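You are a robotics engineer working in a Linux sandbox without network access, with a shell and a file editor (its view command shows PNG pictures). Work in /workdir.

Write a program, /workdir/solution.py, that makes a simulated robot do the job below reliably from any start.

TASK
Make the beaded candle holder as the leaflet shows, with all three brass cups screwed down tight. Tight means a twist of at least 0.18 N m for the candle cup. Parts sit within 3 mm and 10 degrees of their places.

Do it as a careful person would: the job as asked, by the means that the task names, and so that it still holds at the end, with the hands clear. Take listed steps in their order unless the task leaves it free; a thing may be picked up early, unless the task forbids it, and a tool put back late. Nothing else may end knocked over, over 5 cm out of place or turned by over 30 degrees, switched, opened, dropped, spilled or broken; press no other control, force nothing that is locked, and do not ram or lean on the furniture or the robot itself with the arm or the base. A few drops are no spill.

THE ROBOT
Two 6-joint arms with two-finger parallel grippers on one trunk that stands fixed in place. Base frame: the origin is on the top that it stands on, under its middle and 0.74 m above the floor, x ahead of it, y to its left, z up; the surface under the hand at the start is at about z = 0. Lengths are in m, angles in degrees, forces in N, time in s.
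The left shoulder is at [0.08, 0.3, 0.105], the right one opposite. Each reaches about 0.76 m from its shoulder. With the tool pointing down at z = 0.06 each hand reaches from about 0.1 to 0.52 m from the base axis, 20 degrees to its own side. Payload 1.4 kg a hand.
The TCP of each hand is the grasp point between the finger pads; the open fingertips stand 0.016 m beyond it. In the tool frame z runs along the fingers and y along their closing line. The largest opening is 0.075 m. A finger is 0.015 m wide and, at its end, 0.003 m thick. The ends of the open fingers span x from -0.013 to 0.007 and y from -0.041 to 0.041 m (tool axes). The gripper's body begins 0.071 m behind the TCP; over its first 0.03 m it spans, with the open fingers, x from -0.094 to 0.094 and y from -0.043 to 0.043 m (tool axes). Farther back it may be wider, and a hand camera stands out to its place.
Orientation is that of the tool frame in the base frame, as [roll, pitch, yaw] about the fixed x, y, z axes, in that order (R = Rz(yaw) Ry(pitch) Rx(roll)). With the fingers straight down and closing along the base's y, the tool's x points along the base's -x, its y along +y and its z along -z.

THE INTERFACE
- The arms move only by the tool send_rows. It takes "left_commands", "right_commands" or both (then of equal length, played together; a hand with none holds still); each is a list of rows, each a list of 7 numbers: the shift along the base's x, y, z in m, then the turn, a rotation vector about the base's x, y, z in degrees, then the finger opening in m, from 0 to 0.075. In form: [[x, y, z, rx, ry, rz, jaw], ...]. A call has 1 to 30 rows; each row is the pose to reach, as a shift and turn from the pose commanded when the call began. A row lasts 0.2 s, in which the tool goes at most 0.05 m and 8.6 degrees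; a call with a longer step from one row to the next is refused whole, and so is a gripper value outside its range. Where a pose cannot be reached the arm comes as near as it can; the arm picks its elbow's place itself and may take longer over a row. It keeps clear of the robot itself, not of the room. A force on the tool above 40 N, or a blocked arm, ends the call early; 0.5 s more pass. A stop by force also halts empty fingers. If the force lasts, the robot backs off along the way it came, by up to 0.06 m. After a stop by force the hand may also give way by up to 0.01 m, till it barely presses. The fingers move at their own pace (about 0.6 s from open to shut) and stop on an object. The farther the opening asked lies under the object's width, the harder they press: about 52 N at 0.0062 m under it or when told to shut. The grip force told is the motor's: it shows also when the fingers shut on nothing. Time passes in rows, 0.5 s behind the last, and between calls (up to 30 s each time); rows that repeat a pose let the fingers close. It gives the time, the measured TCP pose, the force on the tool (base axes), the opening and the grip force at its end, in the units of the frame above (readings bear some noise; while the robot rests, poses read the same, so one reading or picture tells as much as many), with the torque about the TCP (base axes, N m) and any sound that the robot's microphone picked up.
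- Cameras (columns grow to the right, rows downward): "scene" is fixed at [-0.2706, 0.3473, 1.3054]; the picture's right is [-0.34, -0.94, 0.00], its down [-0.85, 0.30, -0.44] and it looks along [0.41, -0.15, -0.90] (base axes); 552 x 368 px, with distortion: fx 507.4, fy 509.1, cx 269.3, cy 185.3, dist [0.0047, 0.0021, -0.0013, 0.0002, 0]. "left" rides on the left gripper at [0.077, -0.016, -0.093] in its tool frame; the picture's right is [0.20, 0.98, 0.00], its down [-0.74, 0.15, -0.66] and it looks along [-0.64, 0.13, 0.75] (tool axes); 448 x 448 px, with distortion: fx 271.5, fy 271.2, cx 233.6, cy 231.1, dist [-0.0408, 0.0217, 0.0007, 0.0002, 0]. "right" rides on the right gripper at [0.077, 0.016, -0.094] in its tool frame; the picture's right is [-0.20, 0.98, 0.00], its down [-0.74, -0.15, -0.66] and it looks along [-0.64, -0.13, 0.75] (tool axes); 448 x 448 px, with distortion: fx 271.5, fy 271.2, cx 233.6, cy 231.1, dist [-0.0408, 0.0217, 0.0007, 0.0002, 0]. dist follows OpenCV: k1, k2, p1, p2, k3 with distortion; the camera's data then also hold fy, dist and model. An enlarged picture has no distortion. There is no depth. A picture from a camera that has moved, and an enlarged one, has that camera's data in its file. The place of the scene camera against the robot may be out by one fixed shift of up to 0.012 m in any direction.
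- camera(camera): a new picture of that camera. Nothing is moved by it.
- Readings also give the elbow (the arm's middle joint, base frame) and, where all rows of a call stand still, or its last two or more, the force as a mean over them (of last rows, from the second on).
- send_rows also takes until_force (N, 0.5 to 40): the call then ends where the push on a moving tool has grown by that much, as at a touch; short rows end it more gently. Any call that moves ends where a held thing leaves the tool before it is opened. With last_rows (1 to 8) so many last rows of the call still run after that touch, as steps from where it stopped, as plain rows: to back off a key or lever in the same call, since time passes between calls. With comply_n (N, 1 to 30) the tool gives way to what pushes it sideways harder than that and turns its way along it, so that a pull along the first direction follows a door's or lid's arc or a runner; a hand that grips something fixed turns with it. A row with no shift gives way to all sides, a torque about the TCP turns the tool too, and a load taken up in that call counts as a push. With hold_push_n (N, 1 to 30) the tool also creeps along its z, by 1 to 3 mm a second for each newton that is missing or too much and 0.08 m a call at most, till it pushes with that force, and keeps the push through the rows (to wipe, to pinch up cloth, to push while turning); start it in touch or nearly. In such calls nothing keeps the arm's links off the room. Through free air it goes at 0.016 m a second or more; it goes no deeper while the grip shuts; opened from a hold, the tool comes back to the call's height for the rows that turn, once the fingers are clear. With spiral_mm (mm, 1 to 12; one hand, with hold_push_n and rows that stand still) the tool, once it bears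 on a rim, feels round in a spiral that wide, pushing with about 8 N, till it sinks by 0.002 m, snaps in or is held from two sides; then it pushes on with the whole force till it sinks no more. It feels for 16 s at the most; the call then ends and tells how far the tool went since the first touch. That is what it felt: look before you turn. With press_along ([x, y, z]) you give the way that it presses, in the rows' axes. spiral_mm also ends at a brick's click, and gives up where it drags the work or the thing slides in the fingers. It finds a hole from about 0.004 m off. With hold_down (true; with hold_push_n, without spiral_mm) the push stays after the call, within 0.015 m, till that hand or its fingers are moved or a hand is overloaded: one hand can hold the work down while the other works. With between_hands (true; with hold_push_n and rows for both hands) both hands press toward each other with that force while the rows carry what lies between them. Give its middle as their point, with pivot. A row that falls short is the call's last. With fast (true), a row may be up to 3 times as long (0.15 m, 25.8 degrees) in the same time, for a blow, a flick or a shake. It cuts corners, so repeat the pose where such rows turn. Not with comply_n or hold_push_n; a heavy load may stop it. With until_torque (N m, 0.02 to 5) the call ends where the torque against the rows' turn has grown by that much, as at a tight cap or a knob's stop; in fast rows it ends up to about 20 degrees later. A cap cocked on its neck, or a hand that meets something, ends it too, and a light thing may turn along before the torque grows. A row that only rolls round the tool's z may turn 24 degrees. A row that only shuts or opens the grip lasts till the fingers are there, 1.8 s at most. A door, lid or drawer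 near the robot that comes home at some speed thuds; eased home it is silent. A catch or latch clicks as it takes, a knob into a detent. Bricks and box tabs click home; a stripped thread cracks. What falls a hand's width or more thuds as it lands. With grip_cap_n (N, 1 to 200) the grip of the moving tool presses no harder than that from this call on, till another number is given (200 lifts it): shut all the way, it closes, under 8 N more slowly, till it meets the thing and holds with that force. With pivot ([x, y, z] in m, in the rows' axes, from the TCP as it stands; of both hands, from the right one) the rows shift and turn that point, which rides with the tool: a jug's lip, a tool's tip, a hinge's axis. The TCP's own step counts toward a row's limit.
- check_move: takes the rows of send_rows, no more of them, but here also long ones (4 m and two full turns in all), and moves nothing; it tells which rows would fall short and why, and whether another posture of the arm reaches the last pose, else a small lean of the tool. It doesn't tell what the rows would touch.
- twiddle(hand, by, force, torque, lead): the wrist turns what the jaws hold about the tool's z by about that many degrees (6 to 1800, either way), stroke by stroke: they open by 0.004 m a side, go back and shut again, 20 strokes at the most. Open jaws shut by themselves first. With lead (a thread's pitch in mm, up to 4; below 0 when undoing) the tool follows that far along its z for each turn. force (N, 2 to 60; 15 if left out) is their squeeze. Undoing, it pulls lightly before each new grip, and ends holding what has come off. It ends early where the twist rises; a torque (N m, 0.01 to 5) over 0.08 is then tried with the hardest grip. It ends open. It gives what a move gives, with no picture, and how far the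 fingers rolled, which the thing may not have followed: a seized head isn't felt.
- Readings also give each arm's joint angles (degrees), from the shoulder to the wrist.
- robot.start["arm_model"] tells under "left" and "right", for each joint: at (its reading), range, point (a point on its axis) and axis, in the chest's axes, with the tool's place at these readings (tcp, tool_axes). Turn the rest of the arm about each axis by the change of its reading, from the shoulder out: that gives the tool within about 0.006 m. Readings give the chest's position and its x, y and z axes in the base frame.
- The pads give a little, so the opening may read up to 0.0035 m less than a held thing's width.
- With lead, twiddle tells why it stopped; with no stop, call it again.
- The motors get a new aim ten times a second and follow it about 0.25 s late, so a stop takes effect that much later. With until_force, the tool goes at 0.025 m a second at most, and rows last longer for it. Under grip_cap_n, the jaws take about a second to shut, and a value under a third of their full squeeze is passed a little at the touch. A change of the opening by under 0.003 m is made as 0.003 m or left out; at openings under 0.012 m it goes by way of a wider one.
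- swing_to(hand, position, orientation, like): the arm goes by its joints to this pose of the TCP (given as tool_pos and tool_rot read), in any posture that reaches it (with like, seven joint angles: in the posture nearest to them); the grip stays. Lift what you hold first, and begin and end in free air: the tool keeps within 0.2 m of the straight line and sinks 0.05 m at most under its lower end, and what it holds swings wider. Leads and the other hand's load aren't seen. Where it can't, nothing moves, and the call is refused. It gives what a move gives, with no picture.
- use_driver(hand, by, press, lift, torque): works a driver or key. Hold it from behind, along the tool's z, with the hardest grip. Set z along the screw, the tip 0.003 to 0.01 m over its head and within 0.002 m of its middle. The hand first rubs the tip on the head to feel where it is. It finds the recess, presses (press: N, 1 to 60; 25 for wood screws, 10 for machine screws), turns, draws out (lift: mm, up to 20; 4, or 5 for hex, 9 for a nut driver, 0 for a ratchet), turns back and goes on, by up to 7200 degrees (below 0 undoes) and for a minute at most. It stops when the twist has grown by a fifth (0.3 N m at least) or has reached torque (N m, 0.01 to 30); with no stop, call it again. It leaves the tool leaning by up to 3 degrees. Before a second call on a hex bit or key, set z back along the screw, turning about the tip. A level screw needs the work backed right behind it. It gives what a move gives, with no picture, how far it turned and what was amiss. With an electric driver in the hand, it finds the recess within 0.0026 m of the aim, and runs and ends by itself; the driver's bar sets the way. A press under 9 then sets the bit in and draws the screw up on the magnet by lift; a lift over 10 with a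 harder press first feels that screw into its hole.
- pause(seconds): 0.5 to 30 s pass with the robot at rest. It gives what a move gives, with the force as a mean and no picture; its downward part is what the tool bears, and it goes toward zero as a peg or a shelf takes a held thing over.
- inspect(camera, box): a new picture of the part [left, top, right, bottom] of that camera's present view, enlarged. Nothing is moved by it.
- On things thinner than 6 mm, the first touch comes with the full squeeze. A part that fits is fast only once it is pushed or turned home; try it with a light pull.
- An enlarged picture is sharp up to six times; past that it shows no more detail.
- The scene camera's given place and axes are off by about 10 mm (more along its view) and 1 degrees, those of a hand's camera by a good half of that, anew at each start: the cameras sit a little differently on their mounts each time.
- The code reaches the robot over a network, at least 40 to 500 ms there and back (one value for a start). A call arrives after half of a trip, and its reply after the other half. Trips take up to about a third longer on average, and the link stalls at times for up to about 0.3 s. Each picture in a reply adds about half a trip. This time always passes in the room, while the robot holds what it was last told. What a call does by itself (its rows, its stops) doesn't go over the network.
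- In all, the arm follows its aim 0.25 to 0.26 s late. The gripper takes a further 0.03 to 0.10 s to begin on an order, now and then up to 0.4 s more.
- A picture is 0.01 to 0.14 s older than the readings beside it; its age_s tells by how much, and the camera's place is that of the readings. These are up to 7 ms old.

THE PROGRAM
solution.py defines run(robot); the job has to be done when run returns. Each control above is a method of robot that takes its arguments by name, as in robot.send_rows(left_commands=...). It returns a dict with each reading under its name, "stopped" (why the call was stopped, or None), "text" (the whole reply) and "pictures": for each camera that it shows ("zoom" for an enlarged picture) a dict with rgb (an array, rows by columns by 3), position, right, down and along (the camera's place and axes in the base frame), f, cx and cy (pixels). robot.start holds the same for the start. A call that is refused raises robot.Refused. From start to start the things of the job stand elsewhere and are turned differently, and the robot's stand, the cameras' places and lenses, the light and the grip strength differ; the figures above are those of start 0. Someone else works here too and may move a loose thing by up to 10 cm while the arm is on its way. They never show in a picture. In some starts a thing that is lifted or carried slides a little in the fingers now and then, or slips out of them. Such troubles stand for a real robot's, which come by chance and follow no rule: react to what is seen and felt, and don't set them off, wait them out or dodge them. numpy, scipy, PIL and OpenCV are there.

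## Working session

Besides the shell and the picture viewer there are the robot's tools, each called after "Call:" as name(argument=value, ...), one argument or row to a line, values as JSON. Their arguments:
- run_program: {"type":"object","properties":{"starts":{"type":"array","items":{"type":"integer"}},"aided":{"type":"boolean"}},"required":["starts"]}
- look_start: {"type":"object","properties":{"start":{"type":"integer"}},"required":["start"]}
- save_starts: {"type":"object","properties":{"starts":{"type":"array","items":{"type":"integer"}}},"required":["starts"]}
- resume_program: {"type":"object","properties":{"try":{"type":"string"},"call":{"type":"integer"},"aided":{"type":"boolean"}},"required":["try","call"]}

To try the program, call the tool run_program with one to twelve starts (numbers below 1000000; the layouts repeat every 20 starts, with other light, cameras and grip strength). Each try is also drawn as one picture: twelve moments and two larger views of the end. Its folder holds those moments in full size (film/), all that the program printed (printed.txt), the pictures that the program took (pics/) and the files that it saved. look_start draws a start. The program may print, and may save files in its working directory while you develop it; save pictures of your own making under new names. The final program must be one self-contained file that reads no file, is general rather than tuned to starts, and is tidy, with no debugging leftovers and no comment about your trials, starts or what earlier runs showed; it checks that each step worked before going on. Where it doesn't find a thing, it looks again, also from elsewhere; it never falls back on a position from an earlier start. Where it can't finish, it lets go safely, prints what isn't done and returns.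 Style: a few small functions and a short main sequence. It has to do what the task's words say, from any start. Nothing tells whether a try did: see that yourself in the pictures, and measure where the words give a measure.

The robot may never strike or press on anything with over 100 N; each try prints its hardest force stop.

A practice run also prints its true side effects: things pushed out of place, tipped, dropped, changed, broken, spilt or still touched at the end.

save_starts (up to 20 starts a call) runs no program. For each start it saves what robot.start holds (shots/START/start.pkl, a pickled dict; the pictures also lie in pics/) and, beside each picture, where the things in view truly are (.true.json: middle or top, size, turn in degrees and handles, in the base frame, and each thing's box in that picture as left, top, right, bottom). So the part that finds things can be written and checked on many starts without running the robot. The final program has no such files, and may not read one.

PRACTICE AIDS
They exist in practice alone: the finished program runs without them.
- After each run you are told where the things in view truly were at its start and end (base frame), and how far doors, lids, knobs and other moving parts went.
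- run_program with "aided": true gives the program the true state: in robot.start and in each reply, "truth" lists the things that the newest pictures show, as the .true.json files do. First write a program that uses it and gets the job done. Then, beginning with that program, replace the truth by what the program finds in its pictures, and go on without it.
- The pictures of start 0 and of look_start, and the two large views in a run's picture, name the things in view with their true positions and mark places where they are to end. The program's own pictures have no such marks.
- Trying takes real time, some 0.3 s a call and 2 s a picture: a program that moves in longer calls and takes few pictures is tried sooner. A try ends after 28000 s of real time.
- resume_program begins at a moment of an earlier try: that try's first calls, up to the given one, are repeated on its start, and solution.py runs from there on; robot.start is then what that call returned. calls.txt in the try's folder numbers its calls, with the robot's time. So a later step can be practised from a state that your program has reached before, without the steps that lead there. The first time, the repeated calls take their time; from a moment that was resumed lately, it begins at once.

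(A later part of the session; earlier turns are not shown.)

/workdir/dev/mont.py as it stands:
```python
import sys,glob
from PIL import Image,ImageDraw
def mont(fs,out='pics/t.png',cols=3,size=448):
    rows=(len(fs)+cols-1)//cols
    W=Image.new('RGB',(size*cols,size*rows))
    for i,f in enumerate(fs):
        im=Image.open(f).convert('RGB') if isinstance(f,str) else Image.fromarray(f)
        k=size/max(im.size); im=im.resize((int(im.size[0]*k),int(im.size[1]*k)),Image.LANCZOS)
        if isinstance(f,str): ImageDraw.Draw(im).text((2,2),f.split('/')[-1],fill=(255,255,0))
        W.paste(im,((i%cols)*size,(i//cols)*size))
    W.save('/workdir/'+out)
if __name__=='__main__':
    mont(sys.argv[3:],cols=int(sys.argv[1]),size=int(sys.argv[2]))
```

View /workdir/pics/t.png

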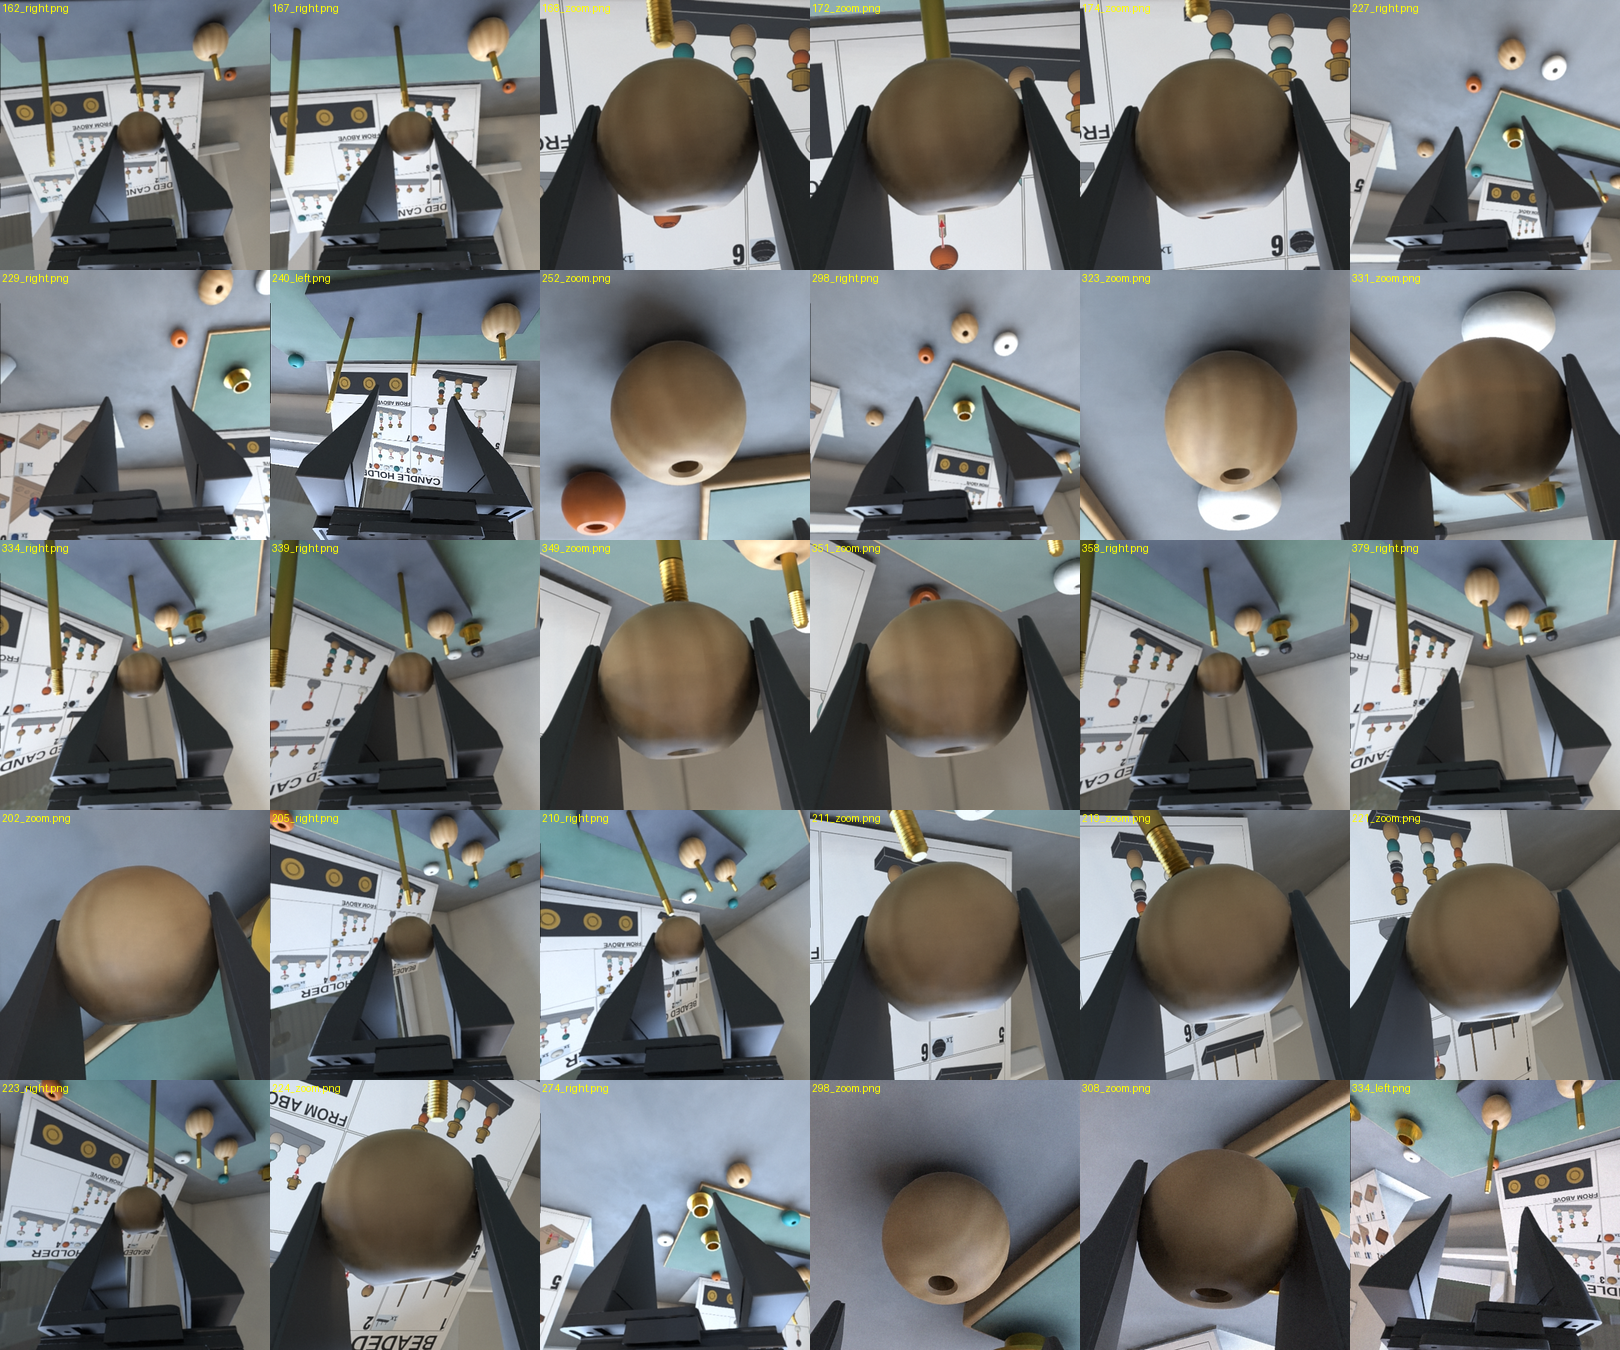

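Call:
run_program(
  starts=[272,273,274,275,276,277,278,279,283,289,290,291],
  aided=false,
)

```text
start 272: the program ran to its end; ended at 1527 s after 768 calls; force stops 0; side effects: none; picture: runs/059_start272/film.png
truly, at the start (base frame, m): large bead middle [0.392, -0.05, 0.029], turned 156.0 degrees; small bead middle [0.293, 0.285, 0.023], turned 103.0 degrees; large bead middle [0.384, 0.222, 0.029], turned 86.0 degrees; disc bead middle [0.455, -0.208, 0.008], turned -116.0 degrees; round bead middle [0.276, 0.417, 0.013], turned 51.0 degrees; large bead middle [0.271, -0.275, 0.017], turned 30.0 degrees; round bead middle [0.153, -0.037, 0.013], turned 119.0 degrees; disc bead middle [0.407, 0.32, 0.02], turned 5.0 degrees; faceted bead middle [0.156, 0.108, 0.012], turned -62.0 degrees; small bead middle [0.218, -0.145, 0.023], turned 138.0 degrees; candle cup middle [0.384, 0.381, 0.03], turned 101.0 degrees; candle cup middle [0.343, 0.284, 0.03], turned 90.0 degrees; candle cup middle [0.144, 0.231, 0.018], turned 37.0 degrees; candle holder leaflet middle [0.561, 0.149, 0.133], turned -91.0 degrees; slate foot middle [0.305, 0.085, 0.086], turned -90.0 degrees; candle board middle [0.305, 0.085, 0.006], turned -90.0 degrees
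truly, at the end (base frame, m): large bead middle [0.304, 0.083, 0.048], turned 170.0 degrees; small bead middle [0.304, -0.004, 0.141], turned 38.0 degrees; large bead middle [0.305, 0.175, 0.048], turned 69.0 degrees; disc bead middle [0.305, 0.084, 0.073], turned -76.0 degrees; large bead middle [0.304, -0.005, 0.048], turned 78.0 degrees; round bead middle [0.304, -0.006, 0.078], turned 131.0 degrees; disc bead middle [0.304, -0.005, 0.099], turned 20.0 degrees; faceted bead middle [0.304, -0.005, 0.119], turned -107.0 degrees; candle cup middle [0.306, 0.174, 0.104], turned 42.0 degrees; candle cup middle [0.305, 0.084, 0.125], turned 17.0 degrees; candle cup middle [0.304, -0.006, 0.17], turned -110.0 degrees; polish bottle middle [0.195, -0.56, 0.041], turned -90.0 degrees; care kit leaflet middle [0.414, -0.615, 0.133], turned -90.0 degrees; oil vial middle [0.095, -0.595, 0.034], turned -90.0 degrees; slate foot middle [0.305, 0.084, 0.086], turned -90.0 degrees

start 273: the program ran to its end; ended at 2024 s after 1039 calls; force stops 0; side effects: none; picture: runs/059_start273/film.png
truly, at the start (base frame, m): large bead middle [0.477, -0.117, 0.029], turned -23.0 degrees; small bead middle [0.165, 0.365, 0.011], turned 101.0 degrees; large bead middle [0.144, 0.47, 0.018], turned 100.0 degrees; disc bead middle [0.355, -0.2, 0.008], turned -60.0 degrees; round bead middle [0.375, 0.48, 0.013], turned -145.0 degrees; large bead middle [0.199, -0.017, 0.017], turned 141.0 degrees; round bead middle [0.425, -0.051, 0.025], turned 23.0 degrees; disc bead middle [0.216, 0.365, 0.015], turned 128.0 degrees; faceted bead middle [0.412, 0.331, 0.024], turned 109.0 degrees; small bead middle [0.445, 0.012, 0.023], turned 81.0 degrees; candle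 cup middle [0.292, 0.493, 0.018], turned -77.0 degrees; candle cup middle [0.338, -0.053, 0.03], turned -44.0 degrees; candle cup middle [0.229, -0.191, 0.018], turned -145.0 degrees; slate foot middle [0.355, 0.135, 0.086], turned -90.0 degrees; candle board middle [0.355, 0.135, 0.006], turned -90.0 degrees; polish bottle middle [0.245, -0.51, 0.041], turned -90.0 degrees
truly, at the end (base frame, m): large bead middle [0.355, 0.135, 0.048], turned -1.0 degrees; small bead middle [0.354, 0.045, 0.141], turned -34.0 degrees; large bead middle [0.356, 0.224, 0.048], turned -20.0 degrees; disc bead middle [0.355, 0.135, 0.073], turned -43.0 degrees; large bead middle [0.355, 0.045, 0.048], turned 150.0 degrees; round bead middle [0.354, 0.044, 0.078], turned 44.0 degrees; disc bead middle [0.354, 0.045, 0.099], turned 75.0 degrees; faceted bead middle [0.354, 0.045, 0.119], turned 54.0 degrees; candle cup middle [0.355, 0.224, 0.104], turned -154.0 degrees; candle cup middle [0.355, 0.134, 0.125], turned -36.0 degrees; candle cup middle [0.355, 0.044, 0.17], turned -135.0 degrees; polish bottle middle [0.245, -0.51, 0.041], turned -90.0 degrees; care kit leaflet middle [0.464, -0.565, 0.133], turned -90.0 degrees; slate foot middle [0.355, 0.134, 0.086], turned -90.0 degrees; candle board middle [0.355, 0.135, 0.006], turned -90.0 degrees
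Trouble: no good grasp of the large bead was found
Trouble: something is in the way of the fingers

start 274: the program ran to its end; ended at 1876 s after 840 calls; force stops 0; side effects: none; picture: runs/059_start274/film.png
truly, at the start (base frame, m): large bead middle [0.165, 0.028, 0.017], turned -19.0 degrees; small bead middle [0.187, 0.424, 0.011], turned 161.0 degrees; large bead middle [0.17, 0.34, 0.017], turned -161.0 degrees; disc bead middle [0.272, 0.004, 0.02], turned 113.0 degrees; round bead middle [0.303, 0.479, 0.013], turned -144.0 degrees; large bead middle [0.311, -0.202, 0.017], turned 163.0 degrees; round bead middle [0.453, -0.108, 0.025], turned 12.0 degrees; disc bead middle [0.422, 0.427, 0.02], turned -121.0 degrees; faceted bead middle [0.402, 0.362, 0.024], turned 12.0 degrees; small bead middle [0.438, -0.056, 0.023], turned 116.0 degrees; candle cup middle [0.468, 0.361, 0.03], turned -89.0 degrees; candle cup middle [0.191, -0.083, 0.018], turned -70.0 degrees; candle cup middle [0.215, -0.158, 0.019], turned 87.0 degrees; slate foot middle [0.355, 0.135, 0.086], turned -90.0 degrees; candle board middle [0.355, 0.135, 0.006], turned -90.0 degrees; candle holder leaflet middle [0.622, 0.168, 0.133], turned -89.0 degrees
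truly, at the end (base frame, m): large bead middle [0.354, 0.225, 0.048], turned 38.0 degrees; large bead middle [0.353, 0.045, 0.048], turned 100.0 degrees; disc bead middle [0.354, 0.134, 0.073], turned 126.0 degrees; round bead middle [0.354, 0.135, 0.094], turned 149.0 degrees; large bead middle [0.354, 0.134, 0.048], turned 171.0 degrees; round bead middle [0.352, 0.045, 0.078], turned 16.0 degrees; disc bead middle [0.353, 0.045, 0.099], turned 172.0 degrees; faceted bead middle [0.352, 0.044, 0.119], turned -43.0 degrees; small bead middle [0.353, 0.045, 0.141], turned 127.0 degrees; candle cup middle [0.355, 0.225, 0.104], turned -139.0 degrees; candle cup middle [0.354, 0.135, 0.125], turned -51.0 degrees; candle cup middle [0.353, 0.045, 0.17], turned 82.0 degrees; polish bottle middle [0.245, -0.51, 0.041], turned -90.0 degrees; oil vial middle [0.145, -0.545, 0.034], turned -90.0 degrees; care kit leaflet middle [0.464, -0.565, 0.133], turned -90.0 degrees; slate foot middle [0.354, 0.135, 0.086], turned -91.0 degrees
Trouble: the round bead is not where it was

start 275: the program ran to its end; ended at 1970 s after 990 calls; force stops 0; side effects: none; picture: runs/059_start275/film.png
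truly, at the start (base frame, m): large bead middle [0.142, -0.191, 0.017], turned -6.0 degrees; small bead middle [0.161, 0.136, 0.011], turned 105.0 degrees; large bead middle [0.288, 0.285, 0.029], turned -156.0 degrees; disc bead middle [0.156, 0.003, 0.008], turned 52.0 degrees; large bead middle [0.232, -0.251, 0.017], turned 94.0 degrees; round bead middle [0.209, -0.121, 0.025], turned 159.0 degrees; disc bead middle [0.211, 0.068, 0.02], turned 30.0 degrees; faceted bead middle [0.378, 0.186, 0.024], turned 12.0 degrees; small bead middle [0.372, -0.084, 0.023], turned -102.0 degrees; candle cup middle [0.148, 0.288, 0.018], turned -118.0 degrees; candle cup middle [0.228, -0.019, 0.03], turned -180.0 degrees; candle cup middle [0.37, -0.241, 0.018], turned -8.0 degrees; slate foot middle [0.305, 0.085, 0.086], turned -90.0 degrees; candle board middle [0.305, 0.085, 0.006], turned -90.0 degrees; candle holder leaflet middle [0.562, 0.042, 0.133], turned -92.0 degrees; care kit leaflet middle [0.414, -0.615, 0.133], turned -90.0 degrees
truly, at the end (base frame, m): large bead middle [0.294, -0.005, 0.048], turned 19.0 degrees; large bead middle [0.306, 0.175, 0.048], turned 173.0 degrees; disc bead middle [0.295, -0.004, 0.099], turned -58.0 degrees; large bead middle [0.301, 0.084, 0.048], turned 83.0 degrees; round bead middle [0.295, -0.005, 0.078], turned 174.0 degrees; disc bead middle [0.301, 0.085, 0.073], turned 17.0 degrees; faceted bead middle [0.295, -0.005, 0.119], turned -33.0 degrees; small bead middle [0.295, -0.005, 0.141], turned -93.0 degrees; candle cup middle [0.295, -0.005, 0.17], turned -154.0 degrees; candle cup middle [0.306, 0.175, 0.104], turned 150.0 degrees; candle cup middle [0.3, 0.085, 0.125], turned 13.0 degrees; polish bottle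 middle [0.195, -0.56, 0.041], turned -90.0 degrees; care kit leaflet middle [0.414, -0.615, 0.133], turned -90.0 degrees; slate foot middle [0.3, 0.085, 0.086], turned -94.0 degrees
Trouble: the small bead is not where it was
Trouble: the candle cup is not in the fingers

start 276: the program ran to its end; ended at 281 s after 204 calls; force stops 0; side effects: none; picture: runs/059_start276/film.png
truly, at the start (base frame, m): large bead middle [0.407, -0.055, 0.029], turned 158.0 degrees; small bead middle [0.399, 0.383, 0.023], turned -117.0 degrees; large bead middle [0.193, 0.556, 0.017], turned -180.0 degrees; disc bead middle [0.223, 0.055, 0.02], turned 8.0 degrees; round bead middle [0.213, 0.134, 0.025], turned 179.0 degrees; large bead middle [0.146, -0.005, 0.017], turned 66.0 degrees; round bead middle [0.334, -0.15, 0.013], turned -175.0 degrees; small bead middle [0.254, 0.006, 0.023], turned 58.0 degrees; candle cup middle [0.413, 0.284, 0.03], turned 114.0 degrees; candle cup middle [0.213, 0.185, 0.03], turned 90.0 degrees; candle cup middle [0.391, 0.041, 0.03], turned -22.0 degrees; slate foot middle [0.305, 0.185, 0.086], turned -90.0 degrees; candle board middle [0.305, 0.185, 0.006], turned -90.0 degrees; candle holder leaflet middle [0.577, 0.212, 0.133], turned -90.0 degrees; care kit leaflet middle [0.414, -0.515, 0.133], turned -90.0 degrees
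truly, at the end (base frame, m): large bead middle [0.407, -0.055, 0.029], turned 158.0 degrees; small bead middle [0.399, 0.383, 0.023], turned -117.0 degrees; disc bead middle [0.223, 0.055, 0.02], turned 8.0 degrees; round bead middle [0.213, 0.134, 0.025], turned 179.0 degrees; large bead middle [0.146, -0.005, 0.017], turned 66.0 degrees; round bead middle [0.334, -0.15, 0.013], turned -175.0 degrees; faceted bead middle [0.16, 0.363, 0.014], turned -19.0 degrees; small bead middle [0.254, 0.006, 0.023], turned 58.0 degrees; candle cup middle [0.413, 0.284, 0.03], turned 114.0 degrees; candle cup middle [0.213, 0.185, 0.03], turned 90.0 degrees; candle cup middle [0.391, 0.041, 0.03], turned -22.0 degrees; polish bottle middle [0.195, -0.46, 0.041], turned -90.0 degrees; care kit leaflet middle [0.414, -0.515, 0.133], turned -90.0 degrees; slate foot middle [0.305, 0.185, 0.086], turned -90.0 degrees; candle board middle [0.305, 0.185, 0.006], turned -90.0 degrees
Trouble: the foot is not to be seen
Trouble: the foot is not to be seen
Trouble: the foot is not to be seen
Not done: the large bead on the short rod
Not done: the large bead on the middle rod
Not done: the large bead on the long rod
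Not done: the small bead on the short rod
Not done: the disc bead on the middle rod
Not done: the round bead on the long rod
Not done: the round bead on the middle rod
Not done: the disc bead on the long rod
Not done: the faceted bead on the long rod
Not done: the small bead on the long rod
Not done: the candle cup on the short rod
Not done: the candle cup on the middle rod
Not done: the candle cup on the long rod

start 277: the program ran to its end; ended at 1683 s after 781 calls; force stops 0; side effects: none; picture: runs/059_start277/film.png
truly, at the start (base frame, m): large bead middle [0.238, -0.203, 0.017], turned 63.0 degrees; small bead middle [0.393, 0.42, 0.023], turned 42.0 degrees; large bead middle [0.363, 0.324, 0.029], turned -144.0 degrees; disc bead middle [0.436, -0.222, 0.008], turned 129.0 degrees; round bead middle [0.185, 0.214, 0.014], turned 90.0 degrees; large bead middle [0.168, -0.088, 0.017], turned -14.0 degrees; round bead middle [0.463, -0.009, 0.025], turned -133.0 degrees; disc bead middle [0.361, 0.49, 0.008], turned 48.0 degrees; faceted bead middle [0.26, 0.474, 0.012], turned -47.0 degrees; small bead middle [0.259, 0.242, 0.023], turned 134.0 degrees; candle cup middle [0.187, 0.381, 0.018], turned -8.0 degrees; candle cup middle [0.192, -0.003, 0.018], turned -51.0 degrees; candle cup middle [0.236, 0.094, 0.03], turned -143.0 degrees; slate foot middle [0.355, 0.135, 0.086], turned -90.0 degrees; candle board middle [0.355, 0.135, 0.006], turned -90.0 degrees; candle holder leaflet middle [0.626, 0.148, 0.133], turned -90.0 degrees
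truly, at the end (base frame, m): large bead middle [0.355, 0.044, 0.048], turned 50.0 degrees; small bead middle [0.355, 0.224, 0.075], turned 7.0 degrees; large bead middle [0.355, 0.224, 0.048], turned -164.0 degrees; disc bead middle [0.354, 0.044, 0.099], turned 163.0 degrees; round bead middle [0.354, 0.134, 0.094], turned 102.0 degrees; large bead middle [0.355, 0.135, 0.048], turned -18.0 degrees; round bead middle [0.355, 0.044, 0.078], turned -120.0 degrees; disc bead middle [0.355, 0.135, 0.073], turned -16.0 degrees; faceted bead middle [0.355, 0.044, 0.119], turned -127.0 degrees; small bead middle [0.355, 0.044, 0.141], turned 99.0 degrees; candle cup middle [0.355, 0.044, 0.17], turned -137.0 degrees; candle cup middle [0.355, 0.134, 0.125], turned -37.0 degrees; candle cup middle [0.355, 0.224, 0.104], turned -134.0 degrees; care kit leaflet middle [0.464, -0.565, 0.133], turned -90.0 degrees

start 278: the program ran to its end; ended at 1992 s after 883 calls; force stops 0; side effects: none; picture: runs/059_start278/film.png
truly, at the start (base frame, m): large bead middle [0.415, -0.067, 0.029], turned 97.0 degrees; small bead middle [0.209, 0.34, 0.011], turned 66.0 degrees; large bead middle [0.449, 0.373, 0.029], turned 69.0 degrees; disc bead middle [0.217, -0.203, 0.008], turned 115.0 degrees; round bead middle [0.43, 0.287, 0.025], turned 17.0 degrees; large bead middle [0.381, -0.154, 0.029], turned 148.0 degrees; round bead middle [0.295, -0.2, 0.013], turned -113.0 degrees; disc bead middle [0.381, 0.431, 0.02], turned 77.0 degrees; faceted bead middle [0.465, 0.43, 0.024], turned -99.0 degrees; small bead middle [0.456, -0.221, 0.011], turned 71.0 degrees; candle cup middle [0.203, 0.228, 0.018], turned -83.0 degrees; candle cup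 middle [0.198, -0.01, 0.018], turned -87.0 degrees; candle cup middle [0.248, 0.157, 0.03], turned 133.0 degrees; slate foot middle [0.355, 0.135, 0.086], turned -90.0 degrees; candle board middle [0.355, 0.135, 0.006], turned -90.0 degrees; candle holder leaflet middle [0.614, 0.112, 0.133], turned -93.0 degrees
truly, at the end (base frame, m): large bead middle [0.354, 0.133, 0.048], turned 123.0 degrees; large bead middle [0.354, 0.224, 0.048], turned 16.0 degrees; disc bead middle [0.355, 0.044, 0.099], turned 157.0 degrees; round bead middle [0.354, 0.134, 0.094], turned -1.0 degrees; large bead middle [0.354, 0.044, 0.048], turned 176.0 degrees; round bead middle [0.354, 0.045, 0.078], turned -116.0 degrees; disc bead middle [0.354, 0.134, 0.073], turned 26.0 degrees; faceted bead middle [0.354, 0.044, 0.119], turned -150.0 degrees; small bead middle [0.354, 0.044, 0.141], turned 104.0 degrees; candle cup middle [0.355, 0.044, 0.17], turned 172.0 degrees; candle cup middle [0.355, 0.134, 0.125], turned -68.0 degrees; candle cup middle [0.354, 0.224, 0.104], turned 138.0 degrees; polish bottle middle [0.245, -0.51, 0.041], turned -90.0 degrees; oil vial middle [0.145, -0.545, 0.034], turned -90.0 degrees; care kit leaflet middle [0.464, -0.565, 0.133], turned -90.0 degrees; slate foot middle [0.355, 0.134, 0.086], turned -90.0 degrees
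Trouble: something is in the way of the fingers

start 279: the program ran to its end; ended at 2077 s after 903 calls; force stops 0; side effects: none; picture: runs/059_start279/film.png
truly, at the start (base frame, m): large bead middle [0.336, -0.238, 0.017], turned -99.0 degrees; small bead middle [0.299, 0.522, 0.011], turned -126.0 degrees; large bead middle [0.476, 0.431, 0.029], turned -13.0 degrees; disc bead middle [0.274, 0.06, 0.02], turned 113.0 degrees; round bead middle [0.184, 0.415, 0.013], turned -46.0 degrees; round bead middle [0.419, -0.168, 0.013], turned -19.0 degrees; faceted bead middle [0.419, 0.453, 0.024], turned 39.0 degrees; small bead middle [0.247, 0.226, 0.023], turned -87.0 degrees; candle cup middle [0.211, 0.304, 0.018], turned -67.0 degrees; candle cup middle [0.452, 0.09, 0.03], turned -102.0 degrees; slate foot middle [0.355, 0.185, 0.086], turned -90.0 degrees; candle board middle [0.355, 0.185, 0.006], turned -90.0 degrees; candle holder leaflet middle [0.61, 0.17, 0.133], turned -91.0 degrees; polish bottle middle [0.245, -0.46, 0.041], turned -90.0 degrees; care kit leaflet middle [0.464, -0.515, 0.133], turned -90.0 degrees; oil vial middle [0.145, -0.495, 0.034], turned -90.0 degrees
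truly, at the end (base frame, m): large bead middle [0.355, 0.095, 0.048], turned -54.0 degrees; small bead middle [0.356, 0.274, 0.075], turned -173.0 degrees; large bead middle [0.354, 0.274, 0.048], turned -33.0 degrees; disc bead middle [0.355, 0.184, 0.073], turned 102.0 degrees; round bead middle [0.356, 0.184, 0.094], turned -142.0 degrees; round bead middle [0.354, 0.095, 0.078], turned 15.0 degrees; disc bead middle [0.354, 0.095, 0.099], turned 11.0 degrees; faceted bead middle [0.355, 0.095, 0.119], turned -22.0 degrees; small bead middle [0.355, 0.095, 0.141], turned -121.0 degrees; candle cup middle [0.355, 0.095, 0.17], turned 141.0 degrees; candle cup middle [0.355, 0.275, 0.104], turned 119.0 degrees; candle cup middle [0.355, 0.185, 0.125], turned -164.0 degrees; polish bottle middle [0.245, -0.46, 0.041], turned -90.0 degrees; oil vial middle [0.145, -0.495, 0.034], turned -90.0 degrees; care kit leaflet middle [0.464, -0.515, 0.133], turned -90.0 degrees; slate foot middle [0.355, 0.185, 0.086], turned -90.0 degrees
Trouble: the large bead is not where it was

start 283: the program ran to its end; ended at 1690 s after 826 calls; force stops 0; side effects: none; picture: runs/059_start283/film.png
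truly, at the start (base frame, m): large bead middle [0.426, -0.048, 0.029], turned -41.0 degrees; small bead middle [0.204, 0.262, 0.011], turned -14.0 degrees; large bead middle [0.436, 0.362, 0.029], turned 100.0 degrees; disc bead middle [0.245, 0.042, 0.02], turned -95.0 degrees; round bead middle [0.294, 0.425, 0.025], turned 91.0 degrees; large bead middle [0.462, -0.118, 0.029], turned -77.0 degrees; round bead middle [0.137, -0.135, 0.013], turned 41.0 degrees; disc bead middle [0.24, 0.428, 0.02], turned -34.0 degrees; faceted bead middle [0.275, 0.16, 0.024], turned -139.0 degrees; small bead middle [0.263, 0.1, 0.023], turned -17.0 degrees; candle cup middle [0.206, 0.133, 0.018], turned 90.0 degrees; candle cup middle [0.189, -0.084, 0.018], turned 166.0 degrees; candle cup middle [0.463, 0.231, 0.03], turned -7.0 degrees; slate foot middle [0.355, 0.135, 0.086], turned -90.0 degrees; candle board middle [0.355, 0.135, 0.006], turned -90.0 degrees; candle holder leaflet middle [0.614, 0.125, 0.133], turned -90.0 degrees
truly, at the end (base frame, m): large bead middle [0.354, 0.135, 0.048], turned -20.0 degrees; small bead middle [0.353, 0.045, 0.141], turned -74.0 degrees; large bead middle [0.354, 0.225, 0.048], turned 78.0 degrees; disc bead middle [0.354, 0.134, 0.073], turned -69.0 degrees; round bead middle [0.354, 0.134, 0.094], turned 39.0 degrees; large bead middle [0.355, 0.045, 0.049], turned -56.0 degrees; round bead middle [0.354, 0.045, 0.078], turned 50.0 degrees; disc bead middle [0.354, 0.045, 0.099], turned -123.0 degrees; faceted bead middle [0.354, 0.045, 0.119], turned -167.0 degrees; candle cup middle [0.355, 0.224, 0.104], turned 97.0 degrees; candle cup middle [0.355, 0.134, 0.125], turned -169.0 degrees; candle cup middle [0.354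, 0.044, 0.17], turned 13.0 degrees; polish bottle middle [0.245, -0.51, 0.041], turned -90.0 degrees; care kit leaflet middle [0.464, -0.565, 0.133], turned -90.0 degrees; slate foot middle [0.355, 0.134, 0.086], turned -90.0 degrees; candle board middle [0.355, 0.135, 0.006], turned -90.0 degrees

start 289: the program ran to its end; ended at 1691 s after 859 calls; force stops 0; side effects: none; picture: runs/059_start289/film.png
truly, at the start (base frame, m): large bead middle [0.309, -0.176, 0.029], turned 0.0 degrees; small bead middle [0.45, 0.283, 0.023], turned 44.0 degrees; large bead middle [0.359, 0.469, 0.017], turned 12.0 degrees; disc bead middle [0.263, 0.117, 0.02], turned 64.0 degrees; round bead middle [0.197, 0.262, 0.013], turned 83.0 degrees; large bead middle [0.507, -0.288, 0.017], turned -76.0 degrees; round bead middle [0.277, -0.033, 0.025], turned -106.0 degrees; disc bead middle [0.403, 0.353, 0.015], turned 27.0 degrees; faceted bead middle [0.255, 0.332, 0.024], turned -17.0 degrees; small bead middle [0.166, -0.104, 0.011], turned -105.0 degrees; candle cup middle [0.177, -0.215, 0.018], turned 55.0 degrees; candle cup middle [0.377, -0.139, 0.03], turned -146.0 degrees; slate foot middle [0.355, 0.035, 0.086], turned -90.0 degrees; candle board middle [0.355, 0.035, 0.006], turned -90.0 degrees; candle holder leaflet middle [0.615, 0.02, 0.133], turned -89.0 degrees; polish bottle middle [0.245, -0.61, 0.041], turned -90.0 degrees
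truly, at the end (base frame, m): large bead middle [0.357, 0.035, 0.048], turned 19.0 degrees; small bead middle [0.357, 0.125, 0.075], turned 17.0 degrees; large bead middle [0.356, 0.126, 0.048], turned -47.0 degrees; disc bead middle [0.356, 0.035, 0.073], turned 54.0 degrees; round bead middle [0.357, 0.034, 0.094], turned 6.0 degrees; large bead middle [0.356, -0.055, 0.048], turned -34.0 degrees; round bead middle [0.356, -0.055, 0.078], turned -121.0 degrees; disc bead middle [0.356, -0.055, 0.099], turned -105.0 degrees; faceted bead middle [0.357, -0.055, 0.119], turned -160.0 degrees; small bead middle [0.357, -0.055, 0.141], turned -127.0 degrees; candle cup middle [0.356, 0.125, 0.104], turned -63.0 degrees; candle cup middle [0.356, -0.055, 0.17], turned 64.0 degrees; candle cup middle [0.356, 0.035, 0.125], turned 142.0 degrees; polish bottle middle [0.245, -0.61, 0.041], turned -90.0 degrees; slate foot middle [0.356, 0.035, 0.086], turned -90.0 degrees; oil vial middle [0.145, -0.645, 0.034], turned -90.0 degrees
Trouble: the faceted bead does not go onto the rod

start 290: the program ran to its end; ended at 1727 s after 792 calls; force stops 0; side effects: none; picture: runs/059_start290/film.png
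truly, at the start (base frame, m): large bead middle [0.418, -0.28, 0.017], turned 104.0 degrees; small bead middle [0.515, 0.375, 0.012], turned 102.0 degrees; large bead middle [0.403, 0.346, 0.029], turned -179.0 degrees; disc bead middle [0.165, -0.112, 0.008], turned -63.0 degrees; round bead middle [0.184, 0.332, 0.013], turned 75.0 degrees; large bead middle [0.3, -0.212, 0.017], turned -68.0 degrees; round bead middle [0.461, -0.147, 0.025], turned -173.0 degrees; disc bead middle [0.403, 0.412, 0.02], turned -105.0 degrees; faceted bead middle [0.351, 0.435, 0.024], turned -178.0 degrees; small bead middle [0.23, -0.219, 0.011], turned -127.0 degrees; candle cup middle [0.188, 0.244, 0.018], turned -5.0 degrees; candle cup middle [0.335, 0.317, 0.03], turned 47.0 degrees; candle cup middle [0.304, -0.115, 0.03], turned 71.0 degrees; slate foot middle [0.355, 0.135, 0.086], turned -90.0 degrees; candle board middle [0.355, 0.135, 0.006], turned -90.0 degrees; candle holder leaflet middle [0.603, 0.098, 0.133], turned -91.0 degrees
truly, at the end (base frame, m): large bead middle [0.354, 0.044, 0.048], turned -156.0 degrees; large bead middle [0.356, 0.224, 0.048], turned 128.0 degrees; disc bead middle [0.354, 0.135, 0.073], turned -17.0 degrees; round bead middle [0.354, 0.135, 0.094], turned -2.0 degrees; large bead middle [0.354, 0.134, 0.048], turned -20.0 degrees; round bead middle [0.354, 0.044, 0.078], turned -145.0 degrees; disc bead middle [0.354, 0.045, 0.099], turned -165.0 degrees; faceted bead middle [0.354, 0.045, 0.119], turned 116.0 degrees; small bead middle [0.354, 0.045, 0.141], turned -87.0 degrees; candle cup middle [0.355, 0.045, 0.17], turned -119.0 degrees; candle cup middle [0.355, 0.225, 0.104], turned 14.0 degrees; candle cup middle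 [0.355, 0.135, 0.125], turned 81.0 degrees; polish bottle middle [0.245, -0.51, 0.041], turned -90.0 degrees; oil vial middle [0.145, -0.545, 0.034], turned -90.0 degrees; care kit leaflet middle [0.464, -0.565, 0.133], turned -90.0 degrees

start 291: the program ran to its end; ended at 1828 s after 857 calls; force stops 0; side effects: none; picture: runs/059_start291/film.png
truly, at the start (base frame, m): large bead middle [0.542, -0.196, 0.018], turned -32.0 degrees; small bead middle [0.185, 0.344, 0.012], turned -42.0 degrees; large bead middle [0.274, 0.288, 0.029], turned 122.0 degrees; disc bead middle [0.381, -0.196, 0.008], turned 46.0 degrees; round bead middle [0.438, 0.417, 0.025], turned -67.0 degrees; large bead middle [0.399, -0.049, 0.029], turned -89.0 degrees; round bead middle [0.232, 0.004, 0.025], turned 87.0 degrees; disc bead middle [0.457, 0.242, 0.02], turned -45.0 degrees; faceted bead middle [0.183, 0.227, 0.012], turned -17.0 degrees; small bead middle [0.467, -0.031, 0.023], turned 140.0 degrees; candle cup middle [0.335, 0.437, 0.03], turned -5.0 degrees; candle cup middle [0.326, -0.112, 0.03], turned -107.0 degrees; candle cup middle [0.253, -0.168, 0.03], turned -29.0 degrees; slate foot middle [0.355, 0.135, 0.086], turned -90.0 degrees; candle board middle [0.355, 0.135, 0.006], turned -90.0 degrees; candle holder leaflet middle [0.614, 0.149, 0.133], turned -91.0 degrees
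truly, at the end (base frame, m): large bead middle [0.355, 0.044, 0.048], turned -77.0 degrees; small bead middle [0.355, 0.045, 0.141], turned 160.0 degrees; large bead middle [0.355, 0.224, 0.048], turned 92.0 degrees; disc bead middle [0.355, 0.044, 0.099], turned 39.0 degrees; round bead middle [0.354, 0.134, 0.094], turned -115.0 degrees; large bead middle [0.355, 0.135, 0.048], turned -58.0 degrees; round bead middle [0.356, 0.045, 0.078], turned 75.0 degrees; disc bead middle [0.355, 0.134, 0.073], turned -31.0 degrees; faceted bead middle [0.355, 0.045, 0.119], turned 64.0 degrees; small bead middle [0.356, 0.224, 0.075], turned 131.0 degrees; candle cup middle [0.356, 0.224, 0.104], turned -65.0 degrees; candle cup middle [0.355, 0.134, 0.125], turned -99.0 degrees; candle cup middle [0.355, 0.044, 0.17], turned 12.0 degrees; polish bottle middle [0.245, -0.51, 0.041], turned -90.0 degrees; oil vial middle [0.145, -0.545, 0.034], turned -90.0 degrees; care kit leaflet middle [0.464, -0.565, 0.133], turned -90.0 degrees
Trouble: the candle cup is not in the fingers
```

```bash
cd /workdir; A=runs/059_start276/pics; ls $A | grep png | tr '\n' ' '; python dev/mont.py 6 270 $(ls $A/*_left.png | head -18) $(ls $A/*_right.png | head -12)
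```

```text
000_left.png 000_right.png 000_scene.png 007_left.png 010_left.png 012_left.png 014_left.png 017_left.png 019_left.png 021_left.png 024_left.png 026_left.png 028_zoom.png 031_zoom.png 033_zoom.png 036_left.png 038_left.png 041_left.png 043_left.png 047_right.png 049_right.png 052_right.png 054_right.png 056_right.png 059_right.png 061_zoom.png 063_zoom.png 066_zoom.png 068_right.png 071_right.png 073_right.png 076_right.png 078_right.png 081_right.png 090_left.png 092_left.png 094_left.png 097_left.png 099_left.png 101_left.png 104_left.png 106_left.png 108_left.png 111_zoom.png 113_zoom.png 115_zoom.png 118_left.png 120_left.png 123_left.png 125_left.png 129_right.png 131_right.png 133_right.png 135_right.png 138_right.png 140_right.png 142_zoom.png 144_zoom.png 146_zoom.png 149_right.png 151_right.png 153_right.png 155_right.png 158_right.png 160_right.png 168_left.png 170_left.png 172_left.png 175_left.png 177_left.png 179_left.png 181_left.png 183_left.png 186_left.png 188_zoom.png 190_zoom.png 192_zoom.png 194_left.png 197_left.png 199_left.png 201_left.png 205_right.png 207_right.png 209_right.png 211_right.png 213_right.png 215_right.png 217_zoom.png 220_zoom.png 222_zoom.png 224_right.png 226_right.png 229_right.png 231_right.png 233_right.png 235_right.png 
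```

View /workdir/pics/t.png

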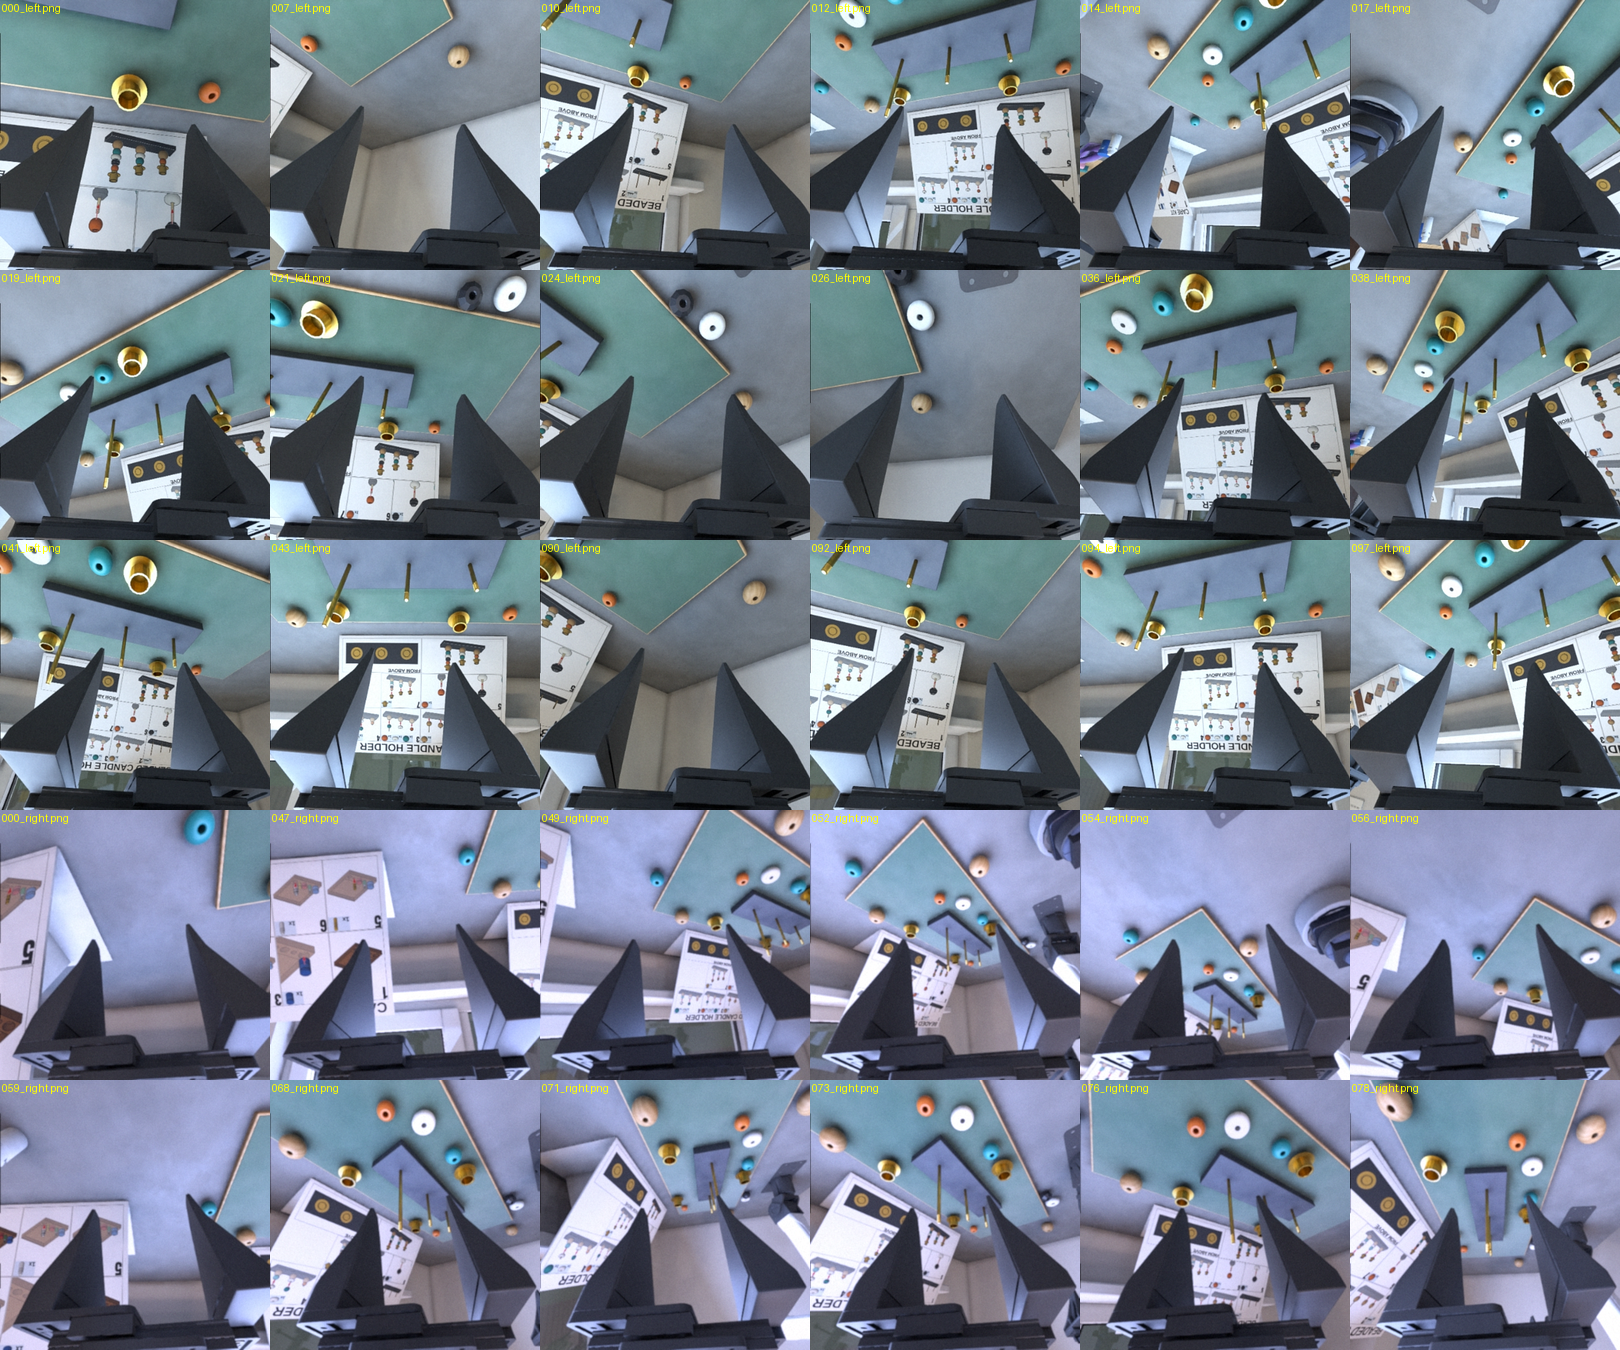

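Call:
save_starts(
  starts=[260,261,262,263,264,265,266,267,268,269,270,271,272,273,274,275,276,277,278,279],
)

```text
shots/260: start.pkl, pics/000_scene.true.json, pics/000_right.true.json, pics/000_left.true.json
shots/261: start.pkl, pics/000_scene.true.json, pics/000_right.true.json, pics/000_left.true.json
shots/262: start.pkl, pics/000_scene.true.json, pics/000_right.true.json, pics/000_left.true.json
shots/263: start.pkl, pics/000_scene.true.json, pics/000_right.true.json, pics/000_left.true.json
shots/264: start.pkl, pics/000_scene.true.json, pics/000_right.true.json, pics/000_left.true.json
shots/265: start.pkl, pics/000_scene.true.json, pics/000_right.true.json, pics/000_left.true.json
shots/266: start.pkl, pics/000_scene.true.json, pics/000_right.true.json, pics/000_left.true.json
shots/267: start.pkl, pics/000_scene.true.json, pics/000_right.true.json, pics/000_left.true.json
shots/268: start.pkl, pics/000_scene.true.json, pics/000_right.true.json, pics/000_left.true.json
shots/269: start.pkl, pics/000_scene.true.json, pics/000_right.true.json, pics/000_left.true.json
shots/270: start.pkl, pics/000_scene.true.json, pics/000_right.true.json, pics/000_left.true.json
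shots/271: start.pkl, pics/000_scene.true.json, pics/000_right.true.json, pics/000_left.true.json
shots/272: start.pkl, pics/000_scene.true.json, pics/000_right.true.json, pics/000_left.true.json
shots/273: start.pkl, pics/000_scene.true.json, pics/000_right.true.json, pics/000_left.true.json
shots/274: start.pkl, pics/000_scene.true.json, pics/000_right.true.json, pics/000_left.true.json
shots/275: start.pkl, pics/000_scene.true.json, pics/000_right.true.json, pics/000_left.true.json
shots/276: start.pkl, pics/000_scene.true.json, pics/000_right.true.json, pics/000_left.true.json
shots/277: start.pkl, pics/000_scene.true.json, pics/000_right.true.json, pics/000_left.true.json
shots/278: start.pkl, pics/000_scene.true.json, pics/000_right.true.json, pics/000_left.true.json
shots/279: start.pkl, pics/000_scene.true.json, pics/000_right.true.json, pics/000_left.true.json
```

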